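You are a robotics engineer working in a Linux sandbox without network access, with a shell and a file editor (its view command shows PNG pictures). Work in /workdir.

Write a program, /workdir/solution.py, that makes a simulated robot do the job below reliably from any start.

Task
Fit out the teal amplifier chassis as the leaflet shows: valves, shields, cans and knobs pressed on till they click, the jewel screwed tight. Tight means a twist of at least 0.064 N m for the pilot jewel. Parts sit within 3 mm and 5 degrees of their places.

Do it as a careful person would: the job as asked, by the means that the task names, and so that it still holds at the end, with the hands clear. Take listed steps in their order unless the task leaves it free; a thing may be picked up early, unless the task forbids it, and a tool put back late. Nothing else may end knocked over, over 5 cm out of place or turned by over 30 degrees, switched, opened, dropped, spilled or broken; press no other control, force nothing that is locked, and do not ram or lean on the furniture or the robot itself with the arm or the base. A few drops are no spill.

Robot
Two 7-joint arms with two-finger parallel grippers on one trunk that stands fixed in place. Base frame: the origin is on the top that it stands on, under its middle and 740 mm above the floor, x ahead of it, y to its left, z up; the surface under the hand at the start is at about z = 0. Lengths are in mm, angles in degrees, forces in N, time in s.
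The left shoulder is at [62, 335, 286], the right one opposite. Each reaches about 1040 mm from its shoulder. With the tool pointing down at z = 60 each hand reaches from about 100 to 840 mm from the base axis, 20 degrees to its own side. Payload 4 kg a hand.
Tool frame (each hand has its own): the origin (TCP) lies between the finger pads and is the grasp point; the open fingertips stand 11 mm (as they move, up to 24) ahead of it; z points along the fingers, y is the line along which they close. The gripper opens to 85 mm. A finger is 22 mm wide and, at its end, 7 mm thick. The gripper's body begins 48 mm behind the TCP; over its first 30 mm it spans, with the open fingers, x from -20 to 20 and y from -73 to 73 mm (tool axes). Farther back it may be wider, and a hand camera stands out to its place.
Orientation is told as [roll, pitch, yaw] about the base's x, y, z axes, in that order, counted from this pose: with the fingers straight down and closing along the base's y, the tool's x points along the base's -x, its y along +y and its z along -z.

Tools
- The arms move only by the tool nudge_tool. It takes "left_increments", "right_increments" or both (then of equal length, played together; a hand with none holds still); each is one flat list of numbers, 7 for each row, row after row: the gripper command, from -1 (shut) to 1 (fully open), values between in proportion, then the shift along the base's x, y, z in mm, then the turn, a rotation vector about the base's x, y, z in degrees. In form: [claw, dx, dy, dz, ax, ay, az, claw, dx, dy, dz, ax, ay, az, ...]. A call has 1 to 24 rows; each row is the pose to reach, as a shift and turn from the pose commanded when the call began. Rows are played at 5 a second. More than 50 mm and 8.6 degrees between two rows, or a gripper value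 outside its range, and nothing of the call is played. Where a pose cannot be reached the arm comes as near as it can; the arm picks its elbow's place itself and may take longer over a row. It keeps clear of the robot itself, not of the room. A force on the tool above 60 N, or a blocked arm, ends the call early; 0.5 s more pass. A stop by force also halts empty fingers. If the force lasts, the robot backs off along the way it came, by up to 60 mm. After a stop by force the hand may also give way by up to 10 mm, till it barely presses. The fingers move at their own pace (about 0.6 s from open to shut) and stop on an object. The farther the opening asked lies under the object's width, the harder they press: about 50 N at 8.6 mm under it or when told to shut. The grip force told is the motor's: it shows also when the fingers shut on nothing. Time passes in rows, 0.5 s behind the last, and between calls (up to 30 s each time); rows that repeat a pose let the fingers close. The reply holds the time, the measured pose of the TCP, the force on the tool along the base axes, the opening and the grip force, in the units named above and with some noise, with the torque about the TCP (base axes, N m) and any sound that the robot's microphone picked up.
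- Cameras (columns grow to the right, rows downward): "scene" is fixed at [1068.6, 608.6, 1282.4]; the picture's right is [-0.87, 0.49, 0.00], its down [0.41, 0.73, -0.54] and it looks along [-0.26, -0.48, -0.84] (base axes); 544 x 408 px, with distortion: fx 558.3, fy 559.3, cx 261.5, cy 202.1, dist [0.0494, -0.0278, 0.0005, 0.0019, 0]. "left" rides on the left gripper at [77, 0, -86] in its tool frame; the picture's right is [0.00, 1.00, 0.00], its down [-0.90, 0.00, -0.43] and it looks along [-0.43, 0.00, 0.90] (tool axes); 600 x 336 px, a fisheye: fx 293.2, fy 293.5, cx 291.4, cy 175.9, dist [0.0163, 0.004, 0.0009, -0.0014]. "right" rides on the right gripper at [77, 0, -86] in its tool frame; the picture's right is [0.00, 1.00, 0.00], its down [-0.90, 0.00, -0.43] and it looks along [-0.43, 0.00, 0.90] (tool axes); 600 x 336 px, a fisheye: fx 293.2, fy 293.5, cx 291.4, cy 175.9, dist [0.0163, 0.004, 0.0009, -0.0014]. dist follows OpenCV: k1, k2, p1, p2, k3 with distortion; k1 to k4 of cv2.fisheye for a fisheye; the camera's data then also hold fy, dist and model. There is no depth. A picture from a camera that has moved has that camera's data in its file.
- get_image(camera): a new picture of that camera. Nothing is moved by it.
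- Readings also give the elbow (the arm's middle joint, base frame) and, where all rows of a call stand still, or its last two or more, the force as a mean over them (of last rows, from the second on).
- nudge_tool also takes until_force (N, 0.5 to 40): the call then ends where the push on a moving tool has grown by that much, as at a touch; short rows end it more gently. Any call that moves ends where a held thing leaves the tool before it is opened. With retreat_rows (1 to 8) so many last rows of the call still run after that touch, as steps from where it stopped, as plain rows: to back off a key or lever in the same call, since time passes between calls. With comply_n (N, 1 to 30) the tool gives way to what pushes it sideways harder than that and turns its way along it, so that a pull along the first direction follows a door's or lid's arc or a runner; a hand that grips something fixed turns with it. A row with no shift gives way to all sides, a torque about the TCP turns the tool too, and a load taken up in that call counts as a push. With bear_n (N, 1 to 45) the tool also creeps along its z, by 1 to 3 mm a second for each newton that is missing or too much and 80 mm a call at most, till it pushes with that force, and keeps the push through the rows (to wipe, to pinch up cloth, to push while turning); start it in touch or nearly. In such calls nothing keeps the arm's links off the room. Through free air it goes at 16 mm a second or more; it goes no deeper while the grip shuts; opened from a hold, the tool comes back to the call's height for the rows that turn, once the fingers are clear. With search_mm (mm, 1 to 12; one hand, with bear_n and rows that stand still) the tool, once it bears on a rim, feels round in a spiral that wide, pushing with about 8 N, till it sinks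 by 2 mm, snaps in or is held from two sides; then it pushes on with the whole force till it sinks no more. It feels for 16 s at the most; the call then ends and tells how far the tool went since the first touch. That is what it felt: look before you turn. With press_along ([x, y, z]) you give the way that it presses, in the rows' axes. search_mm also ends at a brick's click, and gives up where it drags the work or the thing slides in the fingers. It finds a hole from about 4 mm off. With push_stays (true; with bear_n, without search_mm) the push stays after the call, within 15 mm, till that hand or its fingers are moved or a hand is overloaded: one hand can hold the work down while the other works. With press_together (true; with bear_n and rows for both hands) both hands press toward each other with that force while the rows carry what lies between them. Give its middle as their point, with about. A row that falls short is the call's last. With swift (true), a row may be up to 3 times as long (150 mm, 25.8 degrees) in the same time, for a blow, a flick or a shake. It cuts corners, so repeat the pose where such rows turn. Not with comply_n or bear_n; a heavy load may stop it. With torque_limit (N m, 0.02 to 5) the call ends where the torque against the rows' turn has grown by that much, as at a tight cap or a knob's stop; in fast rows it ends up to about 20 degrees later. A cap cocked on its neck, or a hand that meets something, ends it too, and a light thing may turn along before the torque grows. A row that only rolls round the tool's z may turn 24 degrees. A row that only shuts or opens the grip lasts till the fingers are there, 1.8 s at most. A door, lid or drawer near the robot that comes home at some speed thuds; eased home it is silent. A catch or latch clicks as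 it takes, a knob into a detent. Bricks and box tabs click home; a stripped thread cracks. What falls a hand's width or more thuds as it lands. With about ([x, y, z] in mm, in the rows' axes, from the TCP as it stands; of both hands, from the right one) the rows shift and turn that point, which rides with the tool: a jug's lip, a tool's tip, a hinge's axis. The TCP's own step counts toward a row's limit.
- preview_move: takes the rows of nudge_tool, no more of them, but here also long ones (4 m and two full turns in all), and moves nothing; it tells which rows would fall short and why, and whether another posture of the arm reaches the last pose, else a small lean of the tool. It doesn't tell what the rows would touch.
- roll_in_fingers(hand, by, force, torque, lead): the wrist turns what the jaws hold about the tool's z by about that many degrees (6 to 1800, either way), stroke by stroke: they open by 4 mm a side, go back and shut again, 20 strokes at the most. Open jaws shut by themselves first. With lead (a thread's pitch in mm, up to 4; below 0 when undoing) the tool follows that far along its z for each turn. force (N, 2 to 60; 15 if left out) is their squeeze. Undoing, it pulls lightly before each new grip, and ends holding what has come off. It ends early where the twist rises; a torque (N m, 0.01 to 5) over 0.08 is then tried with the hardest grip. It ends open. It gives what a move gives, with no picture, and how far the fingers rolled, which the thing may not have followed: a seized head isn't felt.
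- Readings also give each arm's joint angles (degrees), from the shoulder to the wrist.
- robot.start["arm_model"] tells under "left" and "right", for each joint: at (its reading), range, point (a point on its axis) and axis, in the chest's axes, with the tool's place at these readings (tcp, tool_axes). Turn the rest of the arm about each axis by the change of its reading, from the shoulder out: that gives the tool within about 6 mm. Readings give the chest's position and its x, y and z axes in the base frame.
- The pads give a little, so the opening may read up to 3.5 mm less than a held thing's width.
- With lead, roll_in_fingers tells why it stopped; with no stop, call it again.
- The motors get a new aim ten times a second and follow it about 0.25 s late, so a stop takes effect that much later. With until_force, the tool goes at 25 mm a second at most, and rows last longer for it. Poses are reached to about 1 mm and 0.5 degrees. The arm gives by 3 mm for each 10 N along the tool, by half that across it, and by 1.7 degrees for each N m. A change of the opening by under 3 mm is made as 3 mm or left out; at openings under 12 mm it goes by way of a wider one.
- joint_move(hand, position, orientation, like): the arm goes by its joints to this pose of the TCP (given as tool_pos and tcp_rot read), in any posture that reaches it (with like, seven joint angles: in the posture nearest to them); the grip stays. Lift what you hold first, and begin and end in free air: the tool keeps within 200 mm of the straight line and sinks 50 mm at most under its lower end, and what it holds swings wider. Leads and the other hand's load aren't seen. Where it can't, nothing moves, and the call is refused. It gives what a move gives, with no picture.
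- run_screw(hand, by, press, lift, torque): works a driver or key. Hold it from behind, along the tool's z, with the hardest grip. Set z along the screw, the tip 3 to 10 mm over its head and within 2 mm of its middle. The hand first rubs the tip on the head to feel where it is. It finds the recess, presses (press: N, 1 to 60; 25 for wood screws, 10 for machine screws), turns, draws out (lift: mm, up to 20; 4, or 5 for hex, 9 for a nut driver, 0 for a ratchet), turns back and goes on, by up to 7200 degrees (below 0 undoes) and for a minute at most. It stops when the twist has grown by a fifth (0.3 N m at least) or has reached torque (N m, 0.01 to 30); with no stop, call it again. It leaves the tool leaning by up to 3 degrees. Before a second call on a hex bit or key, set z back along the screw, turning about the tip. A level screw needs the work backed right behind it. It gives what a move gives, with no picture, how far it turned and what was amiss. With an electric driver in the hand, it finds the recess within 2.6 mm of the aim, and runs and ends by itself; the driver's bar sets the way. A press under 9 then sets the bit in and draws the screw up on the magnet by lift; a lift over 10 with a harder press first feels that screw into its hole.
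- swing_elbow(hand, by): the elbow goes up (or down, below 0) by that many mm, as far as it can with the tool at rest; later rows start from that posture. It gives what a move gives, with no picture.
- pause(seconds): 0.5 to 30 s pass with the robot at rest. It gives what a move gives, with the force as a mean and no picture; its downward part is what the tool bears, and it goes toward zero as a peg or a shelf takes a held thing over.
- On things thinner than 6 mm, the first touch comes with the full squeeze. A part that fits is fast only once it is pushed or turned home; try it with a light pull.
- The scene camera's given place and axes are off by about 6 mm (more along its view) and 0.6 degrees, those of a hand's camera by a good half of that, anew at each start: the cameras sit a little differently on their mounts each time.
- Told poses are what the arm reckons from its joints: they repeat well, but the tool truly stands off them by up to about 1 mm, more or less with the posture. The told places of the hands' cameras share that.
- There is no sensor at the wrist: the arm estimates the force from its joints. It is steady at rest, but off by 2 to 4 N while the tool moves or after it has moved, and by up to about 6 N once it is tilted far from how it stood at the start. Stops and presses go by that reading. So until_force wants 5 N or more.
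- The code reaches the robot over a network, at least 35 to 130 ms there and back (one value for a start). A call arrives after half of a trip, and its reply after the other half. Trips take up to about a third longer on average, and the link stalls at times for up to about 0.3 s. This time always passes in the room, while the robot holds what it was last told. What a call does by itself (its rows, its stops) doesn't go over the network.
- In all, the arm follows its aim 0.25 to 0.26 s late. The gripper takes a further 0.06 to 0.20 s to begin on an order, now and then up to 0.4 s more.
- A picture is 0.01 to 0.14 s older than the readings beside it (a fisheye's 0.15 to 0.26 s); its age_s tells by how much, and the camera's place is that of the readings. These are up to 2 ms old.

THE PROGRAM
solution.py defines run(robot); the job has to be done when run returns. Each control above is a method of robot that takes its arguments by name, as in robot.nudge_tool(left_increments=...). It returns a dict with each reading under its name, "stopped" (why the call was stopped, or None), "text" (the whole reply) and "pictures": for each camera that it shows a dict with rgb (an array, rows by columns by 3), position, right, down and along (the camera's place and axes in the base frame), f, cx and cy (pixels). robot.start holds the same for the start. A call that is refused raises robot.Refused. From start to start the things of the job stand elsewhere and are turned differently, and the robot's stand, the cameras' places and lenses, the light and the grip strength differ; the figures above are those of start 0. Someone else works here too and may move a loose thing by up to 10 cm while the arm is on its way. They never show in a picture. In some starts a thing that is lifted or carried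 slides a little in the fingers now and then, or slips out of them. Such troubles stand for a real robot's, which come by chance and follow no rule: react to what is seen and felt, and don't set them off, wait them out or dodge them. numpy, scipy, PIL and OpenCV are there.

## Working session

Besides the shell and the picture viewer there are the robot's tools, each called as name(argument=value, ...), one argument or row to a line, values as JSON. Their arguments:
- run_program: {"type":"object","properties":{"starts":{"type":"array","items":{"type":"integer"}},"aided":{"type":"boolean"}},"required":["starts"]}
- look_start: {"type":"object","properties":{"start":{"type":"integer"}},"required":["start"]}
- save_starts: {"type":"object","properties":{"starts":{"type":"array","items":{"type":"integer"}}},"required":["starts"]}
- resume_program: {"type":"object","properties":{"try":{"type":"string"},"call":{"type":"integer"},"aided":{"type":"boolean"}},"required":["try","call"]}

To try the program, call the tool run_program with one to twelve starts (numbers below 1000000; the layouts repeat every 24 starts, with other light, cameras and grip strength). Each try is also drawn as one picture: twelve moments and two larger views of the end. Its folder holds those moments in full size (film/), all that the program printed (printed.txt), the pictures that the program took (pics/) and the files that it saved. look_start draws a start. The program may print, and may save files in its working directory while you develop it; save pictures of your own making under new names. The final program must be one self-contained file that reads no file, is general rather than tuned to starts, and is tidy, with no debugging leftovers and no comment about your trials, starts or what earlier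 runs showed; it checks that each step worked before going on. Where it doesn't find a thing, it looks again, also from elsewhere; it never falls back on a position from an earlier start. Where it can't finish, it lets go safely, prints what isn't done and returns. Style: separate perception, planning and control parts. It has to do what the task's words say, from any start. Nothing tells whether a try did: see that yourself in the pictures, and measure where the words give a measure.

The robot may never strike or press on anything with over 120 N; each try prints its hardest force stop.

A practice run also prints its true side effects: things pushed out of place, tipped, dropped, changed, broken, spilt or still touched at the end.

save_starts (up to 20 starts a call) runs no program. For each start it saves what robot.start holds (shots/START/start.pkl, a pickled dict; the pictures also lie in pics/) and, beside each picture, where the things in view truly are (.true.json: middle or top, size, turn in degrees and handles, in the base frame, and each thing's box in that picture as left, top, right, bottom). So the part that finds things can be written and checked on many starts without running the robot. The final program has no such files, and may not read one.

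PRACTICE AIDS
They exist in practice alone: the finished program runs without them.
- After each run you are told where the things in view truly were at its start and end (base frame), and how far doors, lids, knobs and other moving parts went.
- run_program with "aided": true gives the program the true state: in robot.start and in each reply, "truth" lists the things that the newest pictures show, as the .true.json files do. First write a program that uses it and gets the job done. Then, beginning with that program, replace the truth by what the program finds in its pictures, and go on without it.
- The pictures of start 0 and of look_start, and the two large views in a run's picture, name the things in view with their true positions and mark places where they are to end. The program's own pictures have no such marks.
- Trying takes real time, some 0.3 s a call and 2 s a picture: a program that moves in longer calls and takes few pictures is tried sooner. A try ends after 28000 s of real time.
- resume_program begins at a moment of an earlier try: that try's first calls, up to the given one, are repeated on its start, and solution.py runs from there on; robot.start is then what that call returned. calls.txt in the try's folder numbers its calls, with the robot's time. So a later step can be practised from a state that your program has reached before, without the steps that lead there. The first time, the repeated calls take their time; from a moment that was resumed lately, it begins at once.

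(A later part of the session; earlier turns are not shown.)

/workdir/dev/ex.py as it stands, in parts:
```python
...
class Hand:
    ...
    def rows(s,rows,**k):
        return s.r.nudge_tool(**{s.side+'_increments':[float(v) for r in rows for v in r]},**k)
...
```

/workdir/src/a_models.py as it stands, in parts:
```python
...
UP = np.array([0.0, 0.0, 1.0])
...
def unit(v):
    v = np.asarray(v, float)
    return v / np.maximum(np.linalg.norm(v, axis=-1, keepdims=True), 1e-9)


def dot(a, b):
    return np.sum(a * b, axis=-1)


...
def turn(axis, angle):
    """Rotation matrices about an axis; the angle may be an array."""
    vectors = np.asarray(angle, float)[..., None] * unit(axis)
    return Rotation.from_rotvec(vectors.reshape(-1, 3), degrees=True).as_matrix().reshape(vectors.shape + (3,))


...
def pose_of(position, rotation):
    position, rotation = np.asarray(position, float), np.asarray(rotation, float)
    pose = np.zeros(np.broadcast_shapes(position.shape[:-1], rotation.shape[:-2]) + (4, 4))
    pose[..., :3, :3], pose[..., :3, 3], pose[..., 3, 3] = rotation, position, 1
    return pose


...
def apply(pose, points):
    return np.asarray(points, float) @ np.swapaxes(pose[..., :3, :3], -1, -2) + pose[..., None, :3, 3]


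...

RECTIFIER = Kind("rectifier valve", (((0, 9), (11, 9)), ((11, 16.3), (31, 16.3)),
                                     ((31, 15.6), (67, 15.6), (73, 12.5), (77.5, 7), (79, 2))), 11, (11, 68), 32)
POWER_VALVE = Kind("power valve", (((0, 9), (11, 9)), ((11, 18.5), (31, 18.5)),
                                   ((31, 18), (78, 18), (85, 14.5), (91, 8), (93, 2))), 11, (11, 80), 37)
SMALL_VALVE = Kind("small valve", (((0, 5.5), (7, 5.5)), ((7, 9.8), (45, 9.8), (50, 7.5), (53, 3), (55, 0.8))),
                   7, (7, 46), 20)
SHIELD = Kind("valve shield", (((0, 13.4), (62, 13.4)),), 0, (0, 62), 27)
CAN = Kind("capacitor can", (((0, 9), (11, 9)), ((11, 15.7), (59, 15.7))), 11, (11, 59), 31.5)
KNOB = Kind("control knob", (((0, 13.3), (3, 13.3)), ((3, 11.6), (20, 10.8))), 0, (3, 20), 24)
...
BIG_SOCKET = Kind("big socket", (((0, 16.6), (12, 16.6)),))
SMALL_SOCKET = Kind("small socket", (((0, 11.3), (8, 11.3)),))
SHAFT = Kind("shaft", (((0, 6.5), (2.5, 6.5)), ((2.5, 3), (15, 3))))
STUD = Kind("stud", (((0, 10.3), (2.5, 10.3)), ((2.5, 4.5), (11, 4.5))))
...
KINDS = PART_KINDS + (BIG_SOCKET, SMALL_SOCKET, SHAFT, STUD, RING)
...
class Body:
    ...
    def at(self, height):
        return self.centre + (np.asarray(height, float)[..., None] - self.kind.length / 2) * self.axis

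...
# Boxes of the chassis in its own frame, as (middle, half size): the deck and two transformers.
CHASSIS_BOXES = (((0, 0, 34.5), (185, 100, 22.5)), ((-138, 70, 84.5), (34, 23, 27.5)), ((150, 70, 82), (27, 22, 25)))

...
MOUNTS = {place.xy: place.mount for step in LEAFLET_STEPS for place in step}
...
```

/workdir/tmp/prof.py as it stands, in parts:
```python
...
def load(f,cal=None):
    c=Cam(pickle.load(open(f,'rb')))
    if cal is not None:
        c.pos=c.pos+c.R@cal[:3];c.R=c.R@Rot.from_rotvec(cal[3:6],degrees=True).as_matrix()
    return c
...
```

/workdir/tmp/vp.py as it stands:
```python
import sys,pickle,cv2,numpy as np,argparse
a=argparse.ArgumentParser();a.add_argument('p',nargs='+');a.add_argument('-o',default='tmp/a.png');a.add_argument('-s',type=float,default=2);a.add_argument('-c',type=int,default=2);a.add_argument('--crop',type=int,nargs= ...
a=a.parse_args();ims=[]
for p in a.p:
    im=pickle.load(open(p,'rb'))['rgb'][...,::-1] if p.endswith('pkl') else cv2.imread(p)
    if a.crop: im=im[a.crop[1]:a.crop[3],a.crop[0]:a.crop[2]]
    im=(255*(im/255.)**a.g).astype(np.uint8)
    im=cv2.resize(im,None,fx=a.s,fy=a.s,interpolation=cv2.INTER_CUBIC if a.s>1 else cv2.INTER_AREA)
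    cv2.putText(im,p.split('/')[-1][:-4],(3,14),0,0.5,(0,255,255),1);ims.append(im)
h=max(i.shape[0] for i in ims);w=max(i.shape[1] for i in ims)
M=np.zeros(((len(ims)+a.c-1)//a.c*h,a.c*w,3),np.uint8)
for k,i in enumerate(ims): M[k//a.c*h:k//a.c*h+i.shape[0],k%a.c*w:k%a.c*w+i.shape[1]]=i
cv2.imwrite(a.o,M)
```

```bash
cd /workdir && cat > src/b1_camera.py <<'E'


# ======================================================================================
# Perception
# ======================================================================================

def small_pose(values):
    """A pose from a shift and a rotation vector."""
    return pose_of(values[:3], Rotation.from_rotvec(values[3:], degrees=True).as_matrix())


class Fisheye:
    """The lens of a hand camera; points and rays are in the camera's axes."""

    def __init__(self, picture):
        self.focal = np.array([picture["f"], picture["fy"]])
        self.middle = np.array([picture["cx"], picture["cy"]])
        self.terms = np.append(picture["dist"][::-1], 1)

    def project(self, points):
        off_axis = np.arctan2(np.linalg.norm(points[..., :2], axis=-1), points[..., 2])
        bent = off_axis * np.polyval(self.terms, off_axis ** 2)
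        return unit(points[..., :2]) * bent[..., None] * self.focal + self.middle

    def rays(self, pixels):
        flat = (pixels - self.middle) / self.focal
        off_axis = bent = np.linalg.norm(flat, axis=-1, keepdims=True)
        for _ in range(5):
            off_axis = bent / np.polyval(self.terms, off_axis ** 2)
        return np.concatenate([unit(flat) * np.sin(off_axis), np.cos(off_axis)], axis=-1)


def outline_gap(body, eye, rays):
    """How far each ray from the eye passes outside a body's outline; below 0 it meets the body."""
    around = np.linspace(0, 2 * np.pi, 32, endpoint=False)
    across = unit(np.cross(rays, body.axis + 1e-6))
    lengthwise = np.cross(rays, across)
    foot = body.at(0) - eye
    beside = (across @ foot)[:, None] * np.cos(around) + (lengthwise @ foot)[:, None] * np.sin(around)
    rise = (lengthwise @ body.axis)[:, None] * np.sin(around)
    girth = np.sqrt(np.maximum(1 - rise ** 2, 0))
    return np.min([-(beside + np.max([height * rise + radius * girth for height, radius in piece], axis=0)).min(axis=1)
                   for piece in body.kind.pieces], axis=0)
E
cat > dev/lib.py <<'E'
import glob,sys,pickle,os,time
for _f in sorted(glob.glob('/workdir/src/*.py')): exec(compile(open(_f).read(),_f,'exec'))
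def mont(ims,c,out='/workdir/tmp/a.png'):
    h=max(i.shape[0] for i in ims);w=max(i.shape[1] for i in ims)
    M=np.zeros(((len(ims)+c-1)//c*h,c*w,3),np.uint8)
    for k,i in enumerate(ims): M[k//c*h:k//c*h+i.shape[0],k%c*w:k%c*w+i.shape[1]]=i
    cv2.imwrite(out,M[...,::-1])
def told(p):
    return pose_of(p['position'],Rotation.from_matrix(np.column_stack([p['right'],p['down'],p['along']])).as_matrix())
def to_cam(T,P): return (np.asarray(P,float)-T[:3,3])@T[:3,:3]
LENS=Fisheye(dict(f=293.2,fy=293.5,cx=291.4,cy=175.9,dist=np.array([0.0163,0.004,0.0009,-0.0014])))
def proj(T,P): return LENS.project(to_cam(T,P))
def num(r): return int(r.rstrip('/').split('start')[1])
BYNAME={k.name:k for k in KINDS}
def hd(a,t=90): return np.array([np.cos(np.radians(a))*np.sin(np.radians(t)),np.sin(np.radians(a))*np.sin(np.radians(t)),np.cos(np.radians(t))])
E
cat > dev/calib.py <<'E'
"""camera mounts + chassis pose of a collection run from the socket rings -> run/cal.pkl"""
from lib import *
from scipy.ndimage import map_coordinates,gaussian_filter
S=np.array([[*xy,*((69,16.6,10) if m is BIG_SOCKET else (65,11.3,6.45))] for xy,m in MOUNTS.items() if m in(BIG_SOCKET,SMALL_SOCKET)],float)
th=np.linspace(0,2*np.pi,32,endpoint=False);U=np.stack([np.cos(th),np.sin(th),0*th],-1)
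def free(uv): return (uv[...,0]>25)&(uv[...,0]<575)&(uv[...,1]>20)&(uv[...,1]<190)
def calib(shots,S=S,fitS=False):
    ch=shots[0]['truth'][0];c0=np.array([*ch['centre'][:2],ch['yaw']])
    T0=[told(s) for s in shots];G=[gaussian_filter(s['rgb'][...,0].astype(float),.5) for s in shots]
    def state(x):
        M={'left':small_pose(x[:6]),'right':small_pose(x[6:12])}
        return [t@M[s['side']] for t,s in zip(T0,shots)],pose_of([c0[0]+x[12],c0[1]+x[13],0],turn(UP,c0[2]+x[14]))
    prior=lambda x:np.r_[x[:3]/8,x[3:6]/.8,x[6:9]/8,x[9:12]/.8,x[12:15]*1.]
    x=np.zeros(15);T,C=state(x);obs=[]
    sh=np.stack(np.meshgrid(np.arange(-16,17),np.arange(-16,17)),-1).reshape(-1,2)
    for i in range(len(shots)):
        for j,s in enumerate(S):
            c=apply(C,[s[:3]])[0];v=T[i][:3,3]-c
            if not free(proj(T[i],c)) or unit(v)[2]<.6 or np.linalg.norm(v)>330: continue
            def m(r):
                q=proj(T[i],c+U*r)[None]+sh[:,None];return map_coordinates(G[i],[q[...,1],q[...,0]],order=1)
            sc=np.minimum(m((s[3]+s[4])/2)-m(s[3]+2.5),m((s[3]+s[4])/2)-m(s[4]-2.5)).mean(1)
            if sc.max()>45: obs.append((i,j,proj(T[i],c)+sh[sc.argmax()]))
    def res(x):
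        T,C=state(x);return np.r_[np.concatenate([proj(T[i],apply(C,[S[j,:3]])[0])-q for i,j,q in obs]),prior(x)]
    r=least_squares(res,x,loss='cauchy',f_scale=1.5);x=r.x
    good=[(i,j) for k,(i,j,q) in enumerate(obs) if np.hypot(*r.fun[2*k:2*k+2])<4]
    for rng in (3,2,1.5):
        T,C=state(x);ob=[]
        for i,j in good:
            s=S[j];c=apply(C,[s[:3]])[0]
            for k,sg in((3,-1),(4,1)):
                a=proj(T[i],c+U*s[k]);n=unit(proj(T[i],c+U*(s[k]+.1))-a);t=np.arange(-rng,rng+.01,.1);q=a[:,None]+n[:,None]*t[None,:,None]
                x0,y0=np.maximum(q.min((0,1)).astype(int)-5,0);x1,y1=q.max((0,1)).astype(int)+6
                g=np.gradient(map_coordinates(G[i][y0:y1,x0:x1],[q[...,1]-y0,q[...,0]-x0],order=3),axis=1)*sg
                m=g.argmax(1);ok=(g.max(1)>1.5)&(m>0)&(m<len(t)-1)&(a[:,1]>2)
                ob.append(np.column_stack([np.tile([i,j,k],(ok.sum(),1)),U[ok],q[np.arange(len(m)),m][ok],n[ok]]))
        ob=np.vstack(ob);I,J,K=ob[:,:3].T.astype(int)
        def res(x):
            T,C=state(x);T=np.array(T)[I];P=apply(C,S[:,:3])[J]+ob[:,3:6]*(S[J,K]+x[15+(shots_right[I]*2+K-3)])[:,None]
            q=np.einsum('ni,nij->nj',P-T[:,:3,3],T[:,:3,:3])
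            return np.r_[dot(LENS.project(q)-ob[:,6:8],ob[:,8:10]),prior(x)]
        shots_right=np.array([s['side']=='right' for s in shots]).astype(int)
        r=least_squares(res,np.r_[x,np.zeros(19-len(x))],loss='soft_l1',f_scale=.4);x=r.x
    T,C=state(x)
    return dict(mount={'left':small_pose(x[:6]),'right':small_pose(x[6:12])},chassis=C,x=x,med=np.median(abs(r.fun)),n=[sum(shots[i]['side']==s for i,j in good) for s in('left','right')],ob=ob,res=r.fun[:len(ob)])
if __name__=='__main__':
    np.set_printoptions(suppress=True,linewidth=200,precision=1)
    for r in sorted(sys.argv[1:],key=num):
        c=calib(pickle.load(open(r+'/shots.pkl','rb')));pickle.dump(c,open(r+'/cal.pkl','wb'))
        print(num(r),c['n'],round(c['med'],2),c['x'],flush=True)
E
time python3 dev/calib.py runs/01[0-2]_*
```

```text
0 [31, 36] 0.26 [ 0.9 -0.7 -5.2  0.   0.3  0.1 -1.4  2.3  3.3  0.3  0.3  0.3 -0.9  1.6  0.5  0.1 -0.3  0.  -0.1]
1 [23, 40] 0.21 [ 0.4  3.7 -8.1  0.9 -0.6 -0.3  3.   0.1  0.6 -0.1 -0.1  0.   1.6  0.5 -0.2  0.  -0.  -0.   0. ]
2 [31, 20] 0.21 [-0.7  0.6 -0.9 -0.   0.   0.2  1.5  4.9 -1.6 -0.2 -1.1  0.1 -1.5 -0.3  0.3  0.  -0.1  0.  -0.1]
3 [25, 30] 0.26 [-0.3  0.5  0.8  0.2  0.2 -0.3 -1.   0.9  3.4 -0.3  0.1 -0.   1.  -0.1 -0.1  0.  -0.1  0.2 -0.4]
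4 [22, 21] 0.22 [ 0.7  0.  -0.5 -0.1  0.   0.  -4.5  0.4 -7.  -0.1  0.4  0.2 -0.6 -1.1  0.1  0.  -0.1 -0.   0. ]
5 [26, 29] 0.26 [ 3.4  2.7 -2.3 -0.5 -0.5 -0.  -0.7 -3.1 -2.7 -0.2 -0.1  0.1  1.5  1.3 -0.2  0.  -0.2 -0.  -0. ]
6 [22, 20] 0.32 [-1.6 -2.3  1.5  0.2  0.1  0.2 -2.7  1.3  3.6  0.   0.8  0.4  0.9  0.4 -0.2 -0.  -0.   0.1 -0.2]
7 [22, 25] 0.22 [ 4.6 -0.3 -0.9 -0.4 -0.2  0.  -0.6  1.8 -1.  -0.2 -0.4  0.2  0.6 -1.7  0.  -0.  -0.   0.1 -0.3]
8 [25, 33] 0.22 [-0.9 -1.7  2.  -0.   0.   0.   1.1  1.4 -8.1 -0.2 -0.2 -0.1  1.3  0.4 -0.  -0.1 -0.   0.  -0.2]
9 [26, 28] 0.31 [ 6.8 -0.3  0.9  0.3 -0.8  0.2  1.3  0.3 -4.7 -0.1  0.1  0.5  1.1 -1.   0.2  0.  -0.   0.  -0.1]
10 [20, 27] 0.31 [-1.1  1.1 -2.2 -0.1  0.3 -0.1 -2.   2.6 -5.3  0.4  0.2 -0.2  1.5 -0.5  0.4 -0.  -0.   0.  -0.1]
11 [24, 23] 0.36 [-0.2 -3.3  0.4 -0.5  0.2  0.3  1.1 -0.6  1.3 -0.3  0.4  0.2  0.2 -0.6 -0.  -0.1 -0.1 -0.  -0.1]
12 [29, 27] 0.3 [-0.5  2.3  0.7  0.  -0.  -0.2  1.1  1.9 -6.   0.5 -0.   0.1  0.9  0.3 -0.1 -0.1 -0.   0.  -0.1]
13 [25, 27] 0.25 [-1.8  0.5 -4.7  0.2  0.3  0.2  1.2  8.   0.5  2.  -0.5 -0.3 -1.2 -0.  -0.2 -0.  -0.1 -0.1 -0.1]
14 [24, 28] 0.31 [ 2.2  3.8  1.5  0.8  0.2  0.5  0.5  2.1  1.4  0.3 -0.2 -0.1 -0.5 -0.1 -0.1  0.  -0.2 -0.1  0. ]
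15 [24, 19] 0.28 [ 2.   1.7  4.   0.  -0.1  0.6 -2.7 -1.5 -0.9 -0.2  0.5  0.4 -0.5  1.2 -0.2  0.1 -0.1 -0.  -0.1]
16 [29, 25] 0.21 [ 1.1  0.  -3.3  0.2 -0.2  0.3 -2.3  1.6 -2.3 -0.8  0.1 -0.2 -1.   0.3  0.5  0.  -0.1  0.1 -0.1]
17 [36, 25] 0.34 [ 3.  -3.2 -1.8 -0.2  0.1  0.3 -3.2 -1.6  3.   0.  -0.2 -0.2 -0.2 -0.2 -0.3  0.1 -0.2 -0.   0. ]
18 [25, 25] 0.23 [ 0.6 -1.4 -5.7 -0.   0.  -0.   0.6 -1.2 -3.4 -0.4  0.6 -0.2  1.6  0.3 -0.  -0.  -0.  -0.1 -0. ]
19 [34, 31] 0.34 [-3.2 -4.   6.  -0.4 -0.   0.  -2.2  0.6 -2.9 -0.6  0.7  0.4 -1.  -0.2  0.2 -0.  -0.  -0.  -0. ]
20 [24, 29] 0.25 [ 1.6 -4.1  1.8 -0.2 -0.1  0.2 -1.6  1.5 -5.2 -0.1  0.   0.1  0.9 -0.4 -0.2 -0.  -0.   0.  -0.1]
21 [25, 21] 0.32 [ 0.8  1.5 -5.1  0.3 -0.3 -0.3  9.6 -4.1 -5.4 -0.4 -1.  -0.6 -0.3 -1.2  0.1  0.1 -0.1  0.1 -0.2]
22 [24, 27] 0.3 [ 0.  -0.2 -3.4  0.2 -0.3 -0.3 -0.3  0.1  0.2 -0.5 -0.8 -0.1 -0.5 -0.1 -0.2 -0.   0.   0.1 -0.2]
23 [25, 24] 0.3 [ 1.7  0.2  4.4 -0.4  0.1  0.5  3.4  0.   1.8 -0.   0.4  0.  -0.9  0.8  0.1  0.  -0.1  0.1 -0.1]
real	0m24.616s
user	0m33.846s
sys	0m0.268s
```

```bash
cd /workdir && cat > tmp/pool.py <<'E'
import sys;sys.path.insert(0,'/workdir/dev')
from lib import *
import calib
np.set_printoptions(suppress=True,linewidth=200,precision=2)
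S=calib.S;rows=[];acc={z:0 for z in (57,60,72,68)};wt={z:0 for z in acc}
gx,gy=np.meshgrid(np.arange(-200,200,.25),np.arange(110,-110,-.25))
for r in sorted(glob.glob('runs/01[0-2]_*'),key=num):
    sh=pickle.load(open(r+'/shots.pkl','rb'));c=pickle.load(open(r+'/cal.pkl','rb'));ob=c['ob'];I,J,K=ob[:,:3].T.astype(int)
    T=np.array([np.linalg.inv(c['chassis'])@told(s)@c['mount'][s['side']] for s in sh])
    u=ob[:,3:6]@c['chassis'][:3,:3]
    rows.append((T[I],J,K,u,ob[:,6:8],ob[:,8:10]))
T,J,K,u,q,n=[np.concatenate(x) for x in zip(*rows)]
for j in range(len(S)):
    m=J==j
    def res(s):
        P=s[:3]+u[m]*s[K[m]][:,None];return dot(LENS.project(np.einsum('ni,nij->nj',P-T[m][:,:3,3],T[m][:,:3,:3]))-q[m],n[m])
    print(S[j],least_squares(res,S[j],loss='soft_l1',f_scale=.4).x)
st={z:[] for z in (57,72,111)}
gx,gy=np.meshgrid(np.arange(-200,200,.5),np.arange(110,-110,-.5))
for r in sorted(glob.glob('runs/01[0-2]_*'),key=num)[::2]:
    sh=pickle.load(open(r+'/shots.pkl','rb'));c=pickle.load(open(r+'/cal.pkl','rb'))
    for z in st:
      a=0;w=0
      for s in sh:
        T=np.linalg.inv(c['chassis'])@told(s)@c['mount'][s['side']]
        if abs(T[0,3])>300 or abs(T[1,3])>220: continue
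        P=np.stack([gx,gy,gx*0+z],-1);uv=proj(T,P).astype('f4')
        k=((uv[...,1]>0)&(uv[...,1]<200)&(uv[...,0]>10)&(uv[...,0]<590)&(np.linalg.norm(P-T[:3,3],axis=-1)<260))[...,None]
        a=a+k*cv2.remap(s['rgb'],uv,None,cv2.INTER_LINEAR).astype('f4');w=w+k
      st[z].append((a,w))
ims=[]
for z in st:
    im=cv2.resize((sum(a for a,w in st[z])/np.maximum(sum(w for a,w in st[z]),1)).astype('u1'),None,fx=2,fy=2,interpolation=cv2.INTER_CUBIC)
    f=lambda x,y:(int(((x+200)*4+.5)*16),int(((110-y)*4+.5)*16))
    for xy,m in MOUNTS.items():
        if m in(SHAFT,STUD) and z==72: cv2.circle(im,f(*xy),int(3*4*16),(255,0,0),1,cv2.LINE_AA,4)
    for (x,y,_),(a,b,_) in CHASSIS_BOXES: cv2.rectangle(im,f(x-a,y+b),f(x+a,y-b),(255,255,0),1,cv2.LINE_AA,4)
    ims.append(im)
mont([ims[0],ims[1][600:],ims[2][:400]],1,'tmp/a.png')
cv2.imwrite('tmp/a.png',np.vstack([ims[0],ims[1][600:],ims[2][:400]])[...,::-1])
E
time python3 tmp/pool.py
```

```text
[-56.   66.   69.   16.6  10. ] [-56.01  65.97  69.01  16.62   9.93]
[12.  66.  69.  16.6 10. ] [12.02 66.02 68.95 16.62  9.92]
[80.  66.  69.  16.6 10. ] [80.03 66.03 68.85 16.62  9.93]
[ 0.    2.   65.   11.3   6.45] [ 0.01  2.02 64.95 11.32  6.34]
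[62.    2.   65.   11.3   6.45] [62.01  1.99 64.86 11.31  6.35]
[124.     2.    65.    11.3    6.45] [123.95   1.99  64.93  11.32   6.33]
[-140.    -4.    69.    16.6   10. ] [-140.     -4.     68.99   16.61    9.93]
[-72.   -4.   69.   16.6  10. ] [-71.98  -4.    68.97  16.59   9.94]
real	0m42.410s
user	0m40.173s
sys	0m2.805s
```

View /workdir/tmp/a.png

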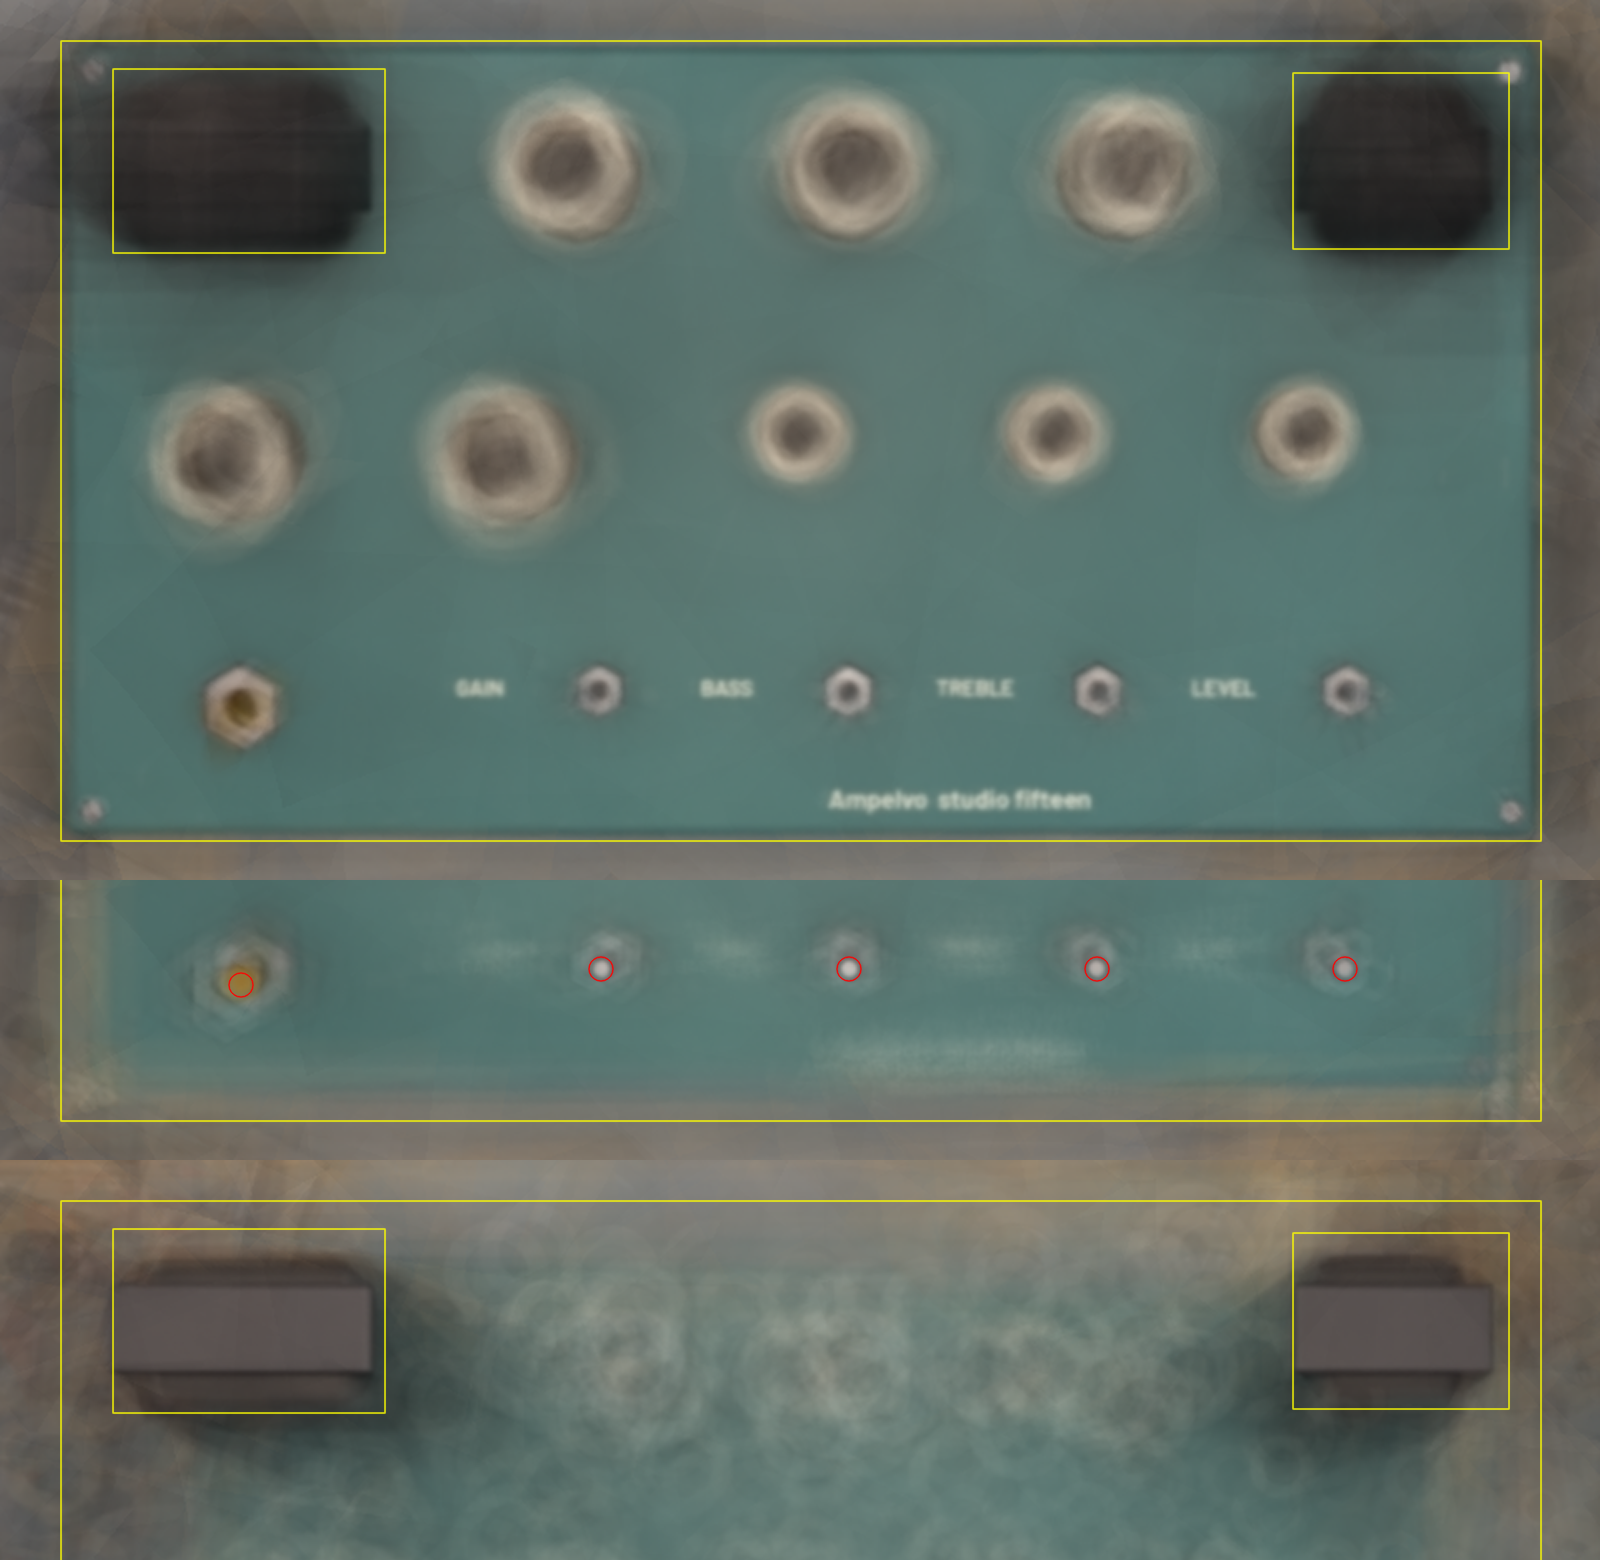

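```bash
cd /workdir && python3 - <<'E'
import re
s=open('src/a_models.py').read()
s=s.replace("((-138, 70, 84.5), (34, 23, 27.5)), ((150, 70, 82), (27, 22, 25)))","((-139, 68, 84.5), (32, 23, 27.5)), ((148.5, 68, 84.5), (25, 23, 27.5)))")
open('src/a_models.py','w').write(s)
E
cat > tmp/ortho.py <<'E'
import sys;sys.path.insert(0,'/workdir/dev')
from lib import *
gy,gx=np.meshgrid(np.arange(560,-560,-1.),np.arange(900,280,-1.))
def ortho(r,z):
    sh=pickle.load(open(r+'/shots.pkl','rb'));c=pickle.load(open(r+'/cal.pkl','rb'));a=0;w=0
    P=np.stack([gx,gy,gx*0+z],-1)
    for s in sh:
        T=told(s)@c['mount'][s['side']];uv=proj(T,P).astype('f4');d=np.linalg.norm(P-T[:3,3],axis=-1)
        k=((uv[...,1]>0)&(uv[...,1]<195)&(uv[...,0]>20)&(uv[...,0]<580))*((T[2,3]-z)/d)**16*(200/d)**6
        a=a+k[...,None]*cv2.remap(s['rgb'],uv,None,cv2.INTER_LINEAR).astype('f4');w=w+k[...,None]
    return (a/np.maximum(w,1e-30)).astype('u1')
if __name__=='__main__':
    os.makedirs('tmp/ortho',exist_ok=True)
    for r in sorted(glob.glob('runs/01[0-2]_*'),key=num): cv2.imwrite(f'tmp/ortho/{num(r)}.png',ortho(r,24)[...,::-1])
E
time python3 tmp/ortho.py; python3 tmp/vp.py tmp/ortho/6.png tmp/ortho/12.png -s 1.4 -c 1
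```

```text
real	1m38.603s
user	1m35.839s
sys	0m4.110s
```

View /workdir/tmp/a.png

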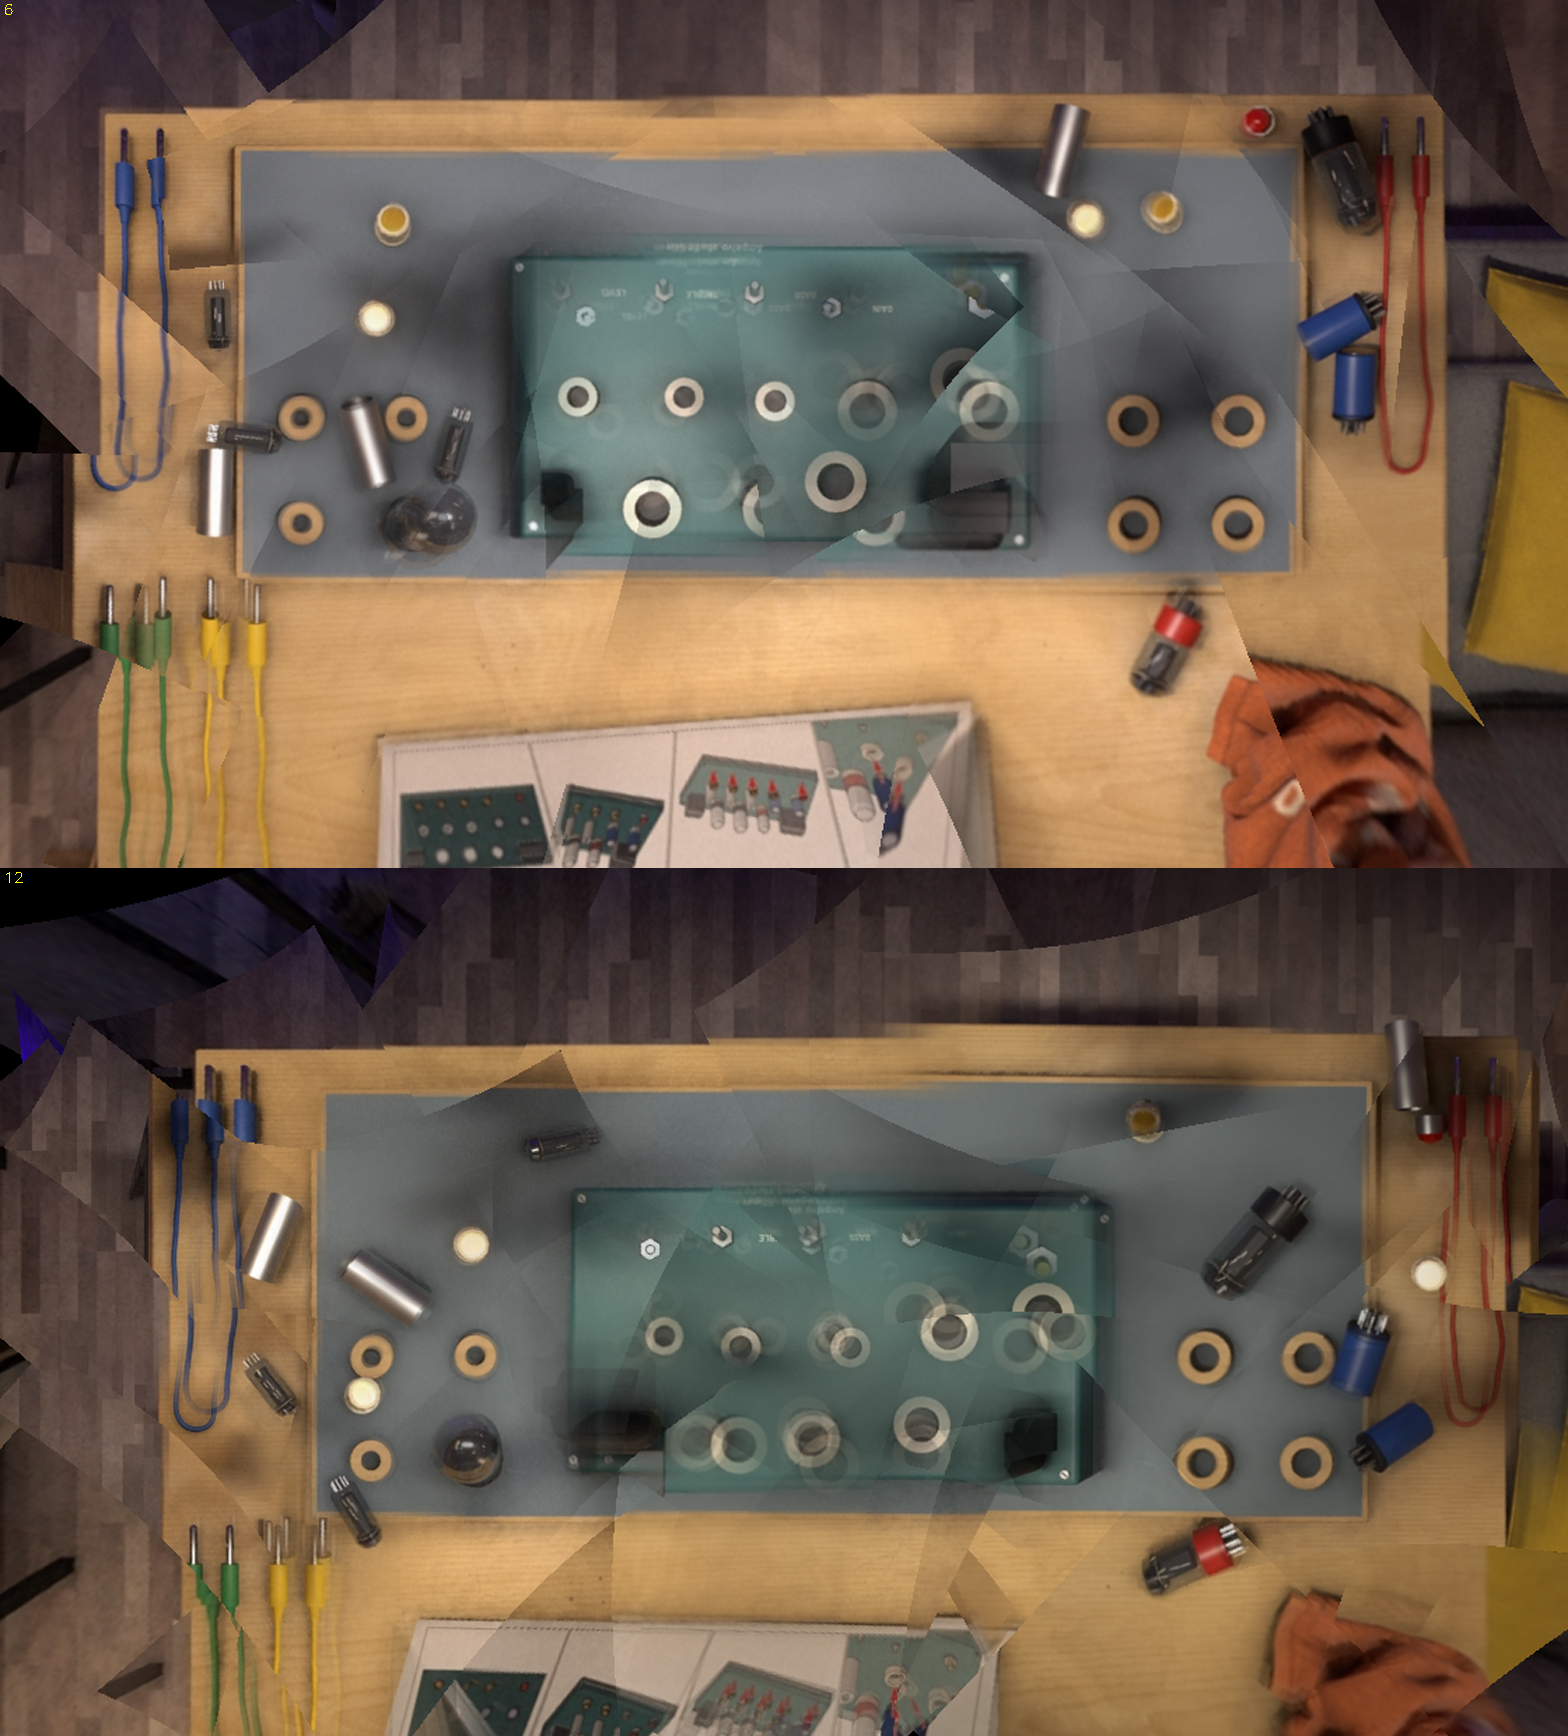

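```bash
cd /workdir && cat > tmp/mat.py <<'E'
import sys;sys.path.insert(0,'/workdir/dev')
from lib import *
shift={}
th=np.linspace(0,6.28,24);R=np.array([[x,y] for x in(525,600) for y in(270,345,-250,-325)])
for n in range(24):
    im=cv2.imread(f'tmp/ortho/{n}.png').astype(float);w=(im[...,2]-im[...,0])/(im.sum(-1)+30);best=[]
    for dx in(-100,-50,0,50):
        for dy in(-100,-50,0,50,100):
            f=lambda r:np.mean([w[(900-(x+dx)+r*np.sin(th)).astype(int),(560-(y+dy)+r*np.cos(th)).astype(int)].mean() for x,y in R])
            best.append((f(13.5)-f(22),dx,dy))
    b=max(best);shift[n]=b[1:]
print(shift);pickle.dump(shift,open('tmp/matshift.pkl','wb'))
out=[]
for z in(12,24):
  for (x0,x1,y0,y1) in((470,630,230,410),(470,630,-390,-210),(700,860,330,510),(700,860,-490,-310)):
    if x0>600 and z==24: z=0
    gy,gx=np.meshgrid(np.arange(y1,y0,-.5),np.arange(x1,x0,-.5));a=0;w=0
    for r in sorted(glob.glob('runs/01[0-2]_*'),key=num)[::2]:
        sh=pickle.load(open(r+'/shots.pkl','rb'));c=pickle.load(open(r+'/cal.pkl','rb'));dx,dy=shift[num(r)]
        P=np.stack([gx+dx,gy+dy,gx*0+z],-1)
        for s in sh:
            T=told(s)@c['mount'][s['side']]
            if np.linalg.norm(P[160,180]-T[:3,3])>280: continue
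            uv=proj(T,P).astype('f4');k=((uv[...,1]>0)&(uv[...,1]<195)&(uv[...,0]>20)&(uv[...,0]<580))[...,None]
            a=a+k*cv2.remap(s['rgb'],uv,None,cv2.INTER_LINEAR).astype('f4');w=w+k
    im=cv2.resize((a/np.maximum(w,1)).astype('u1'),None,fx=1.25,fy=1.25)
    for x in range(x0,x1,10):
        for y in range(y0,y1,10): cv2.circle(im,(int((y1-y)*2.5),int((x1-x)*2.5)),1 if x%50 or y%50 else 2,(255,0,0) if x%50==0 and y%50==0 else (0,255,0),-1)
    cv2.putText(im,f'z{z} top x{x1} left y{y1}',(3,14),0,.5,(255,255,0),1);out.append(im)
mont(out,4)
E
time python3 tmp/mat.py
```

```text
{0: (-50, -50), 1: (-50, -50), 2: (50, 50), 3: (0, 0), 4: (0, 0), 5: (0, 0), 6: (0, 0), 7: (0, 50), 8: (0, 0), 9: (50, 50), 10: (-50, 50), 11: (0, 0), 12: (-50, -50), 13: (-50, -50), 14: (-50, -50), 15: (0, 0), 16: (50, 50), 17: (-50, -50), 18: (0, 0), 19: (0, -50), 20: (-50, -50), 21: (0, -50), 22: (-50, -50), 23: (0, 0)}
real	0m9.744s
user	0m9.570s
sys	0m0.484s
```

View /workdir/tmp/a.png

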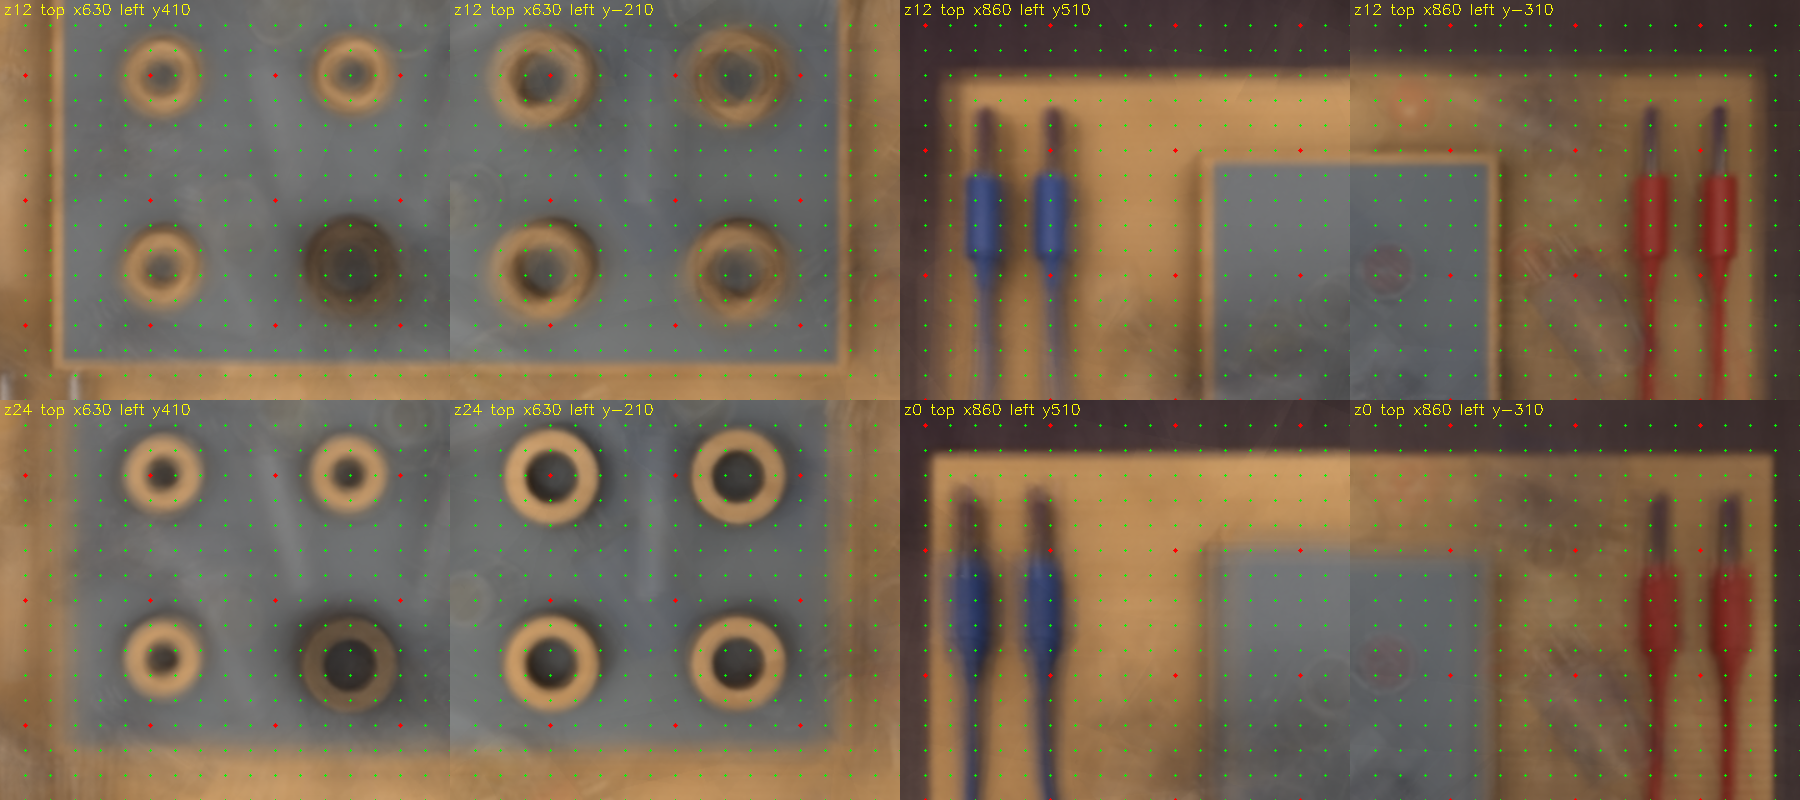

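```bash
cd /workdir
cat > dev/head.py <<'E'
"""first labels: headings of lying parts by template matching -> tmp/lab0.pkl"""
from lib import *
runs=sorted(glob.glob('/workdir/runs/01[0-2]_*'),key=num)
def crop(v,c,a,L,w,s=1.):
    T,rgb=v;e=unit(np.cross(a,T[:3,3]-c));gx,gy=np.meshgrid(np.arange(-L,L,1/s),np.arange(-w,w,1/s))
    return cv2.remap(rgb,proj(T,c+gx[...,None]*a+gy[...,None]*e).astype('f4'),None,cv2.INTER_LINEAR)
def feat(im):
    f=np.log(im.astype('f4')+15);f=f-f.mean((0,1));g=f.mean(-1,keepdims=True)
    e=np.hypot(cv2.Sobel(f,-1,1,0),cv2.Sobel(f,-1,0,1)).mean(-1,keepdims=True)**.5
    f=np.concatenate([g,(f-g)*2,(e-e.mean())*1.5],-1);f=f+f[::-1];return f/np.linalg.norm(f)
def seen(V,c,n):
    sc=[]
    for T,rgb in V:
        u=proj(T,c);d=T[:3,3]-c
        sc.append((50<u[0]<550 and 35<u[1]<175)*unit(d)[2]**2/np.linalg.norm(d))
    return [V[i] for i in np.argsort(sc)[::-1][:n] if sc[i]>0]
def load(r):
    sh=pickle.load(open(r+'/shots.pkl','rb'));c=pickle.load(open(r+'/cal.pkl','rb'))
    return sh,[(told(s)@c['mount'][s['side']],s['rgb']) for s in sh]
dims=lambda k:(k.length/2+8,k.radius+6)
if __name__=='__main__':
    parts=[]
    for r in runs:
        sh,V=load(r)
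        for i,t in enumerate(sh[0]['truth'][1:]):
            k=BYNAME[t['name']];c=np.array(t['centre']);last=[x for x in sh[-1]['truth'] if x['name']==t['name']]
            mv=min(np.linalg.norm(c-x['centre']) for x in last)
            if mv>.1: print('moved',num(r),t['name'],mv)
            parts.append(dict(run=num(r),i=i,kind=k.name,c=c,tilt=t['tilt'],yaw=t['yaw'],V=seen(V,c,3),head=0.))
    seeds={'power valve':([510,-462],46),'rectifier valve':([614,-441],7),'capacitor can':([567,-335],195),'valve shield':([450,-268],243),'small valve':([671,194],262)}
    for name,(xy,h) in seeds.items():
        P=[p for p in parts if p['kind']==name and p['tilt']>30];k=BYNAME[name]
        p=min((p for p in P if p['run']==0),key=lambda p:np.hypot(*(p['c'][:2]-xy)))
        F=lambda p,h:sum(feat(crop(v,p['c'],hd(h,p['tilt']),*dims(k))) for v in p['V'])/max(len(p['V']),1)
        tpl=F(p,h)
        for it in range(3):
            for p in P:
                if not p['V']: continue
                H=p['yaw']+np.array([90,-90.])
                if it==2: H=np.arange(0,360,6.)
                h=max(H,key=lambda h:(F(p,h)*tpl).sum())
                if it==2:
                    h=max(h+np.arange(-4,5),key=lambda h:(F(p,h)*tpl).sum());d=(h-p['yaw'])%180-90
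                    if abs(p['tilt']-90)<1 and abs(d)<3: h-=d
                    p['d']=d
                p['head']=h;p['score']=(F(p,h)*tpl).sum()
            tpl=np.mean([F(p,p['head']) for p in P if p['V'] and abs(p['tilt']-90)<4],0)
        ims=[]
        for p in P:
            if not p['V']: print('unseen',p['run'],name);continue
            im=crop(p['V'][0],p['c'],hd(p['head'],p['tilt']),*dims(k),s=170/2/dims(k)[0]).copy()
            cv2.putText(im,f"{p['run']}.{p['i']} {p['tilt']}",(1,10),0,.38,(255,255,0),1);ims.append(im)
        mont(ims,10,f'tmp/h_{name.split()[0]}.png')
    pickle.dump([{k:v for k,v in p.items() if k!='V'} for p in parts],open('tmp/lab0.pkl','wb'))
E
time python3 dev/head.py; python3 -c "
import cv2,numpy as np
I=[cv2.imread(f'tmp/h_{n}.png') for n in ('power','rectifier','capacitor','small')]
w=min(i.shape[1] for i in I)
cv2.imwrite('tmp/a.png',np.vstack([cv2.resize(i,(w,i.shape[0])) for i in I]))"
```

```text
moved 8 small valve 205.1389772812568
real	0m49.186s
user	0m48.682s
sys	0m0.307s
```

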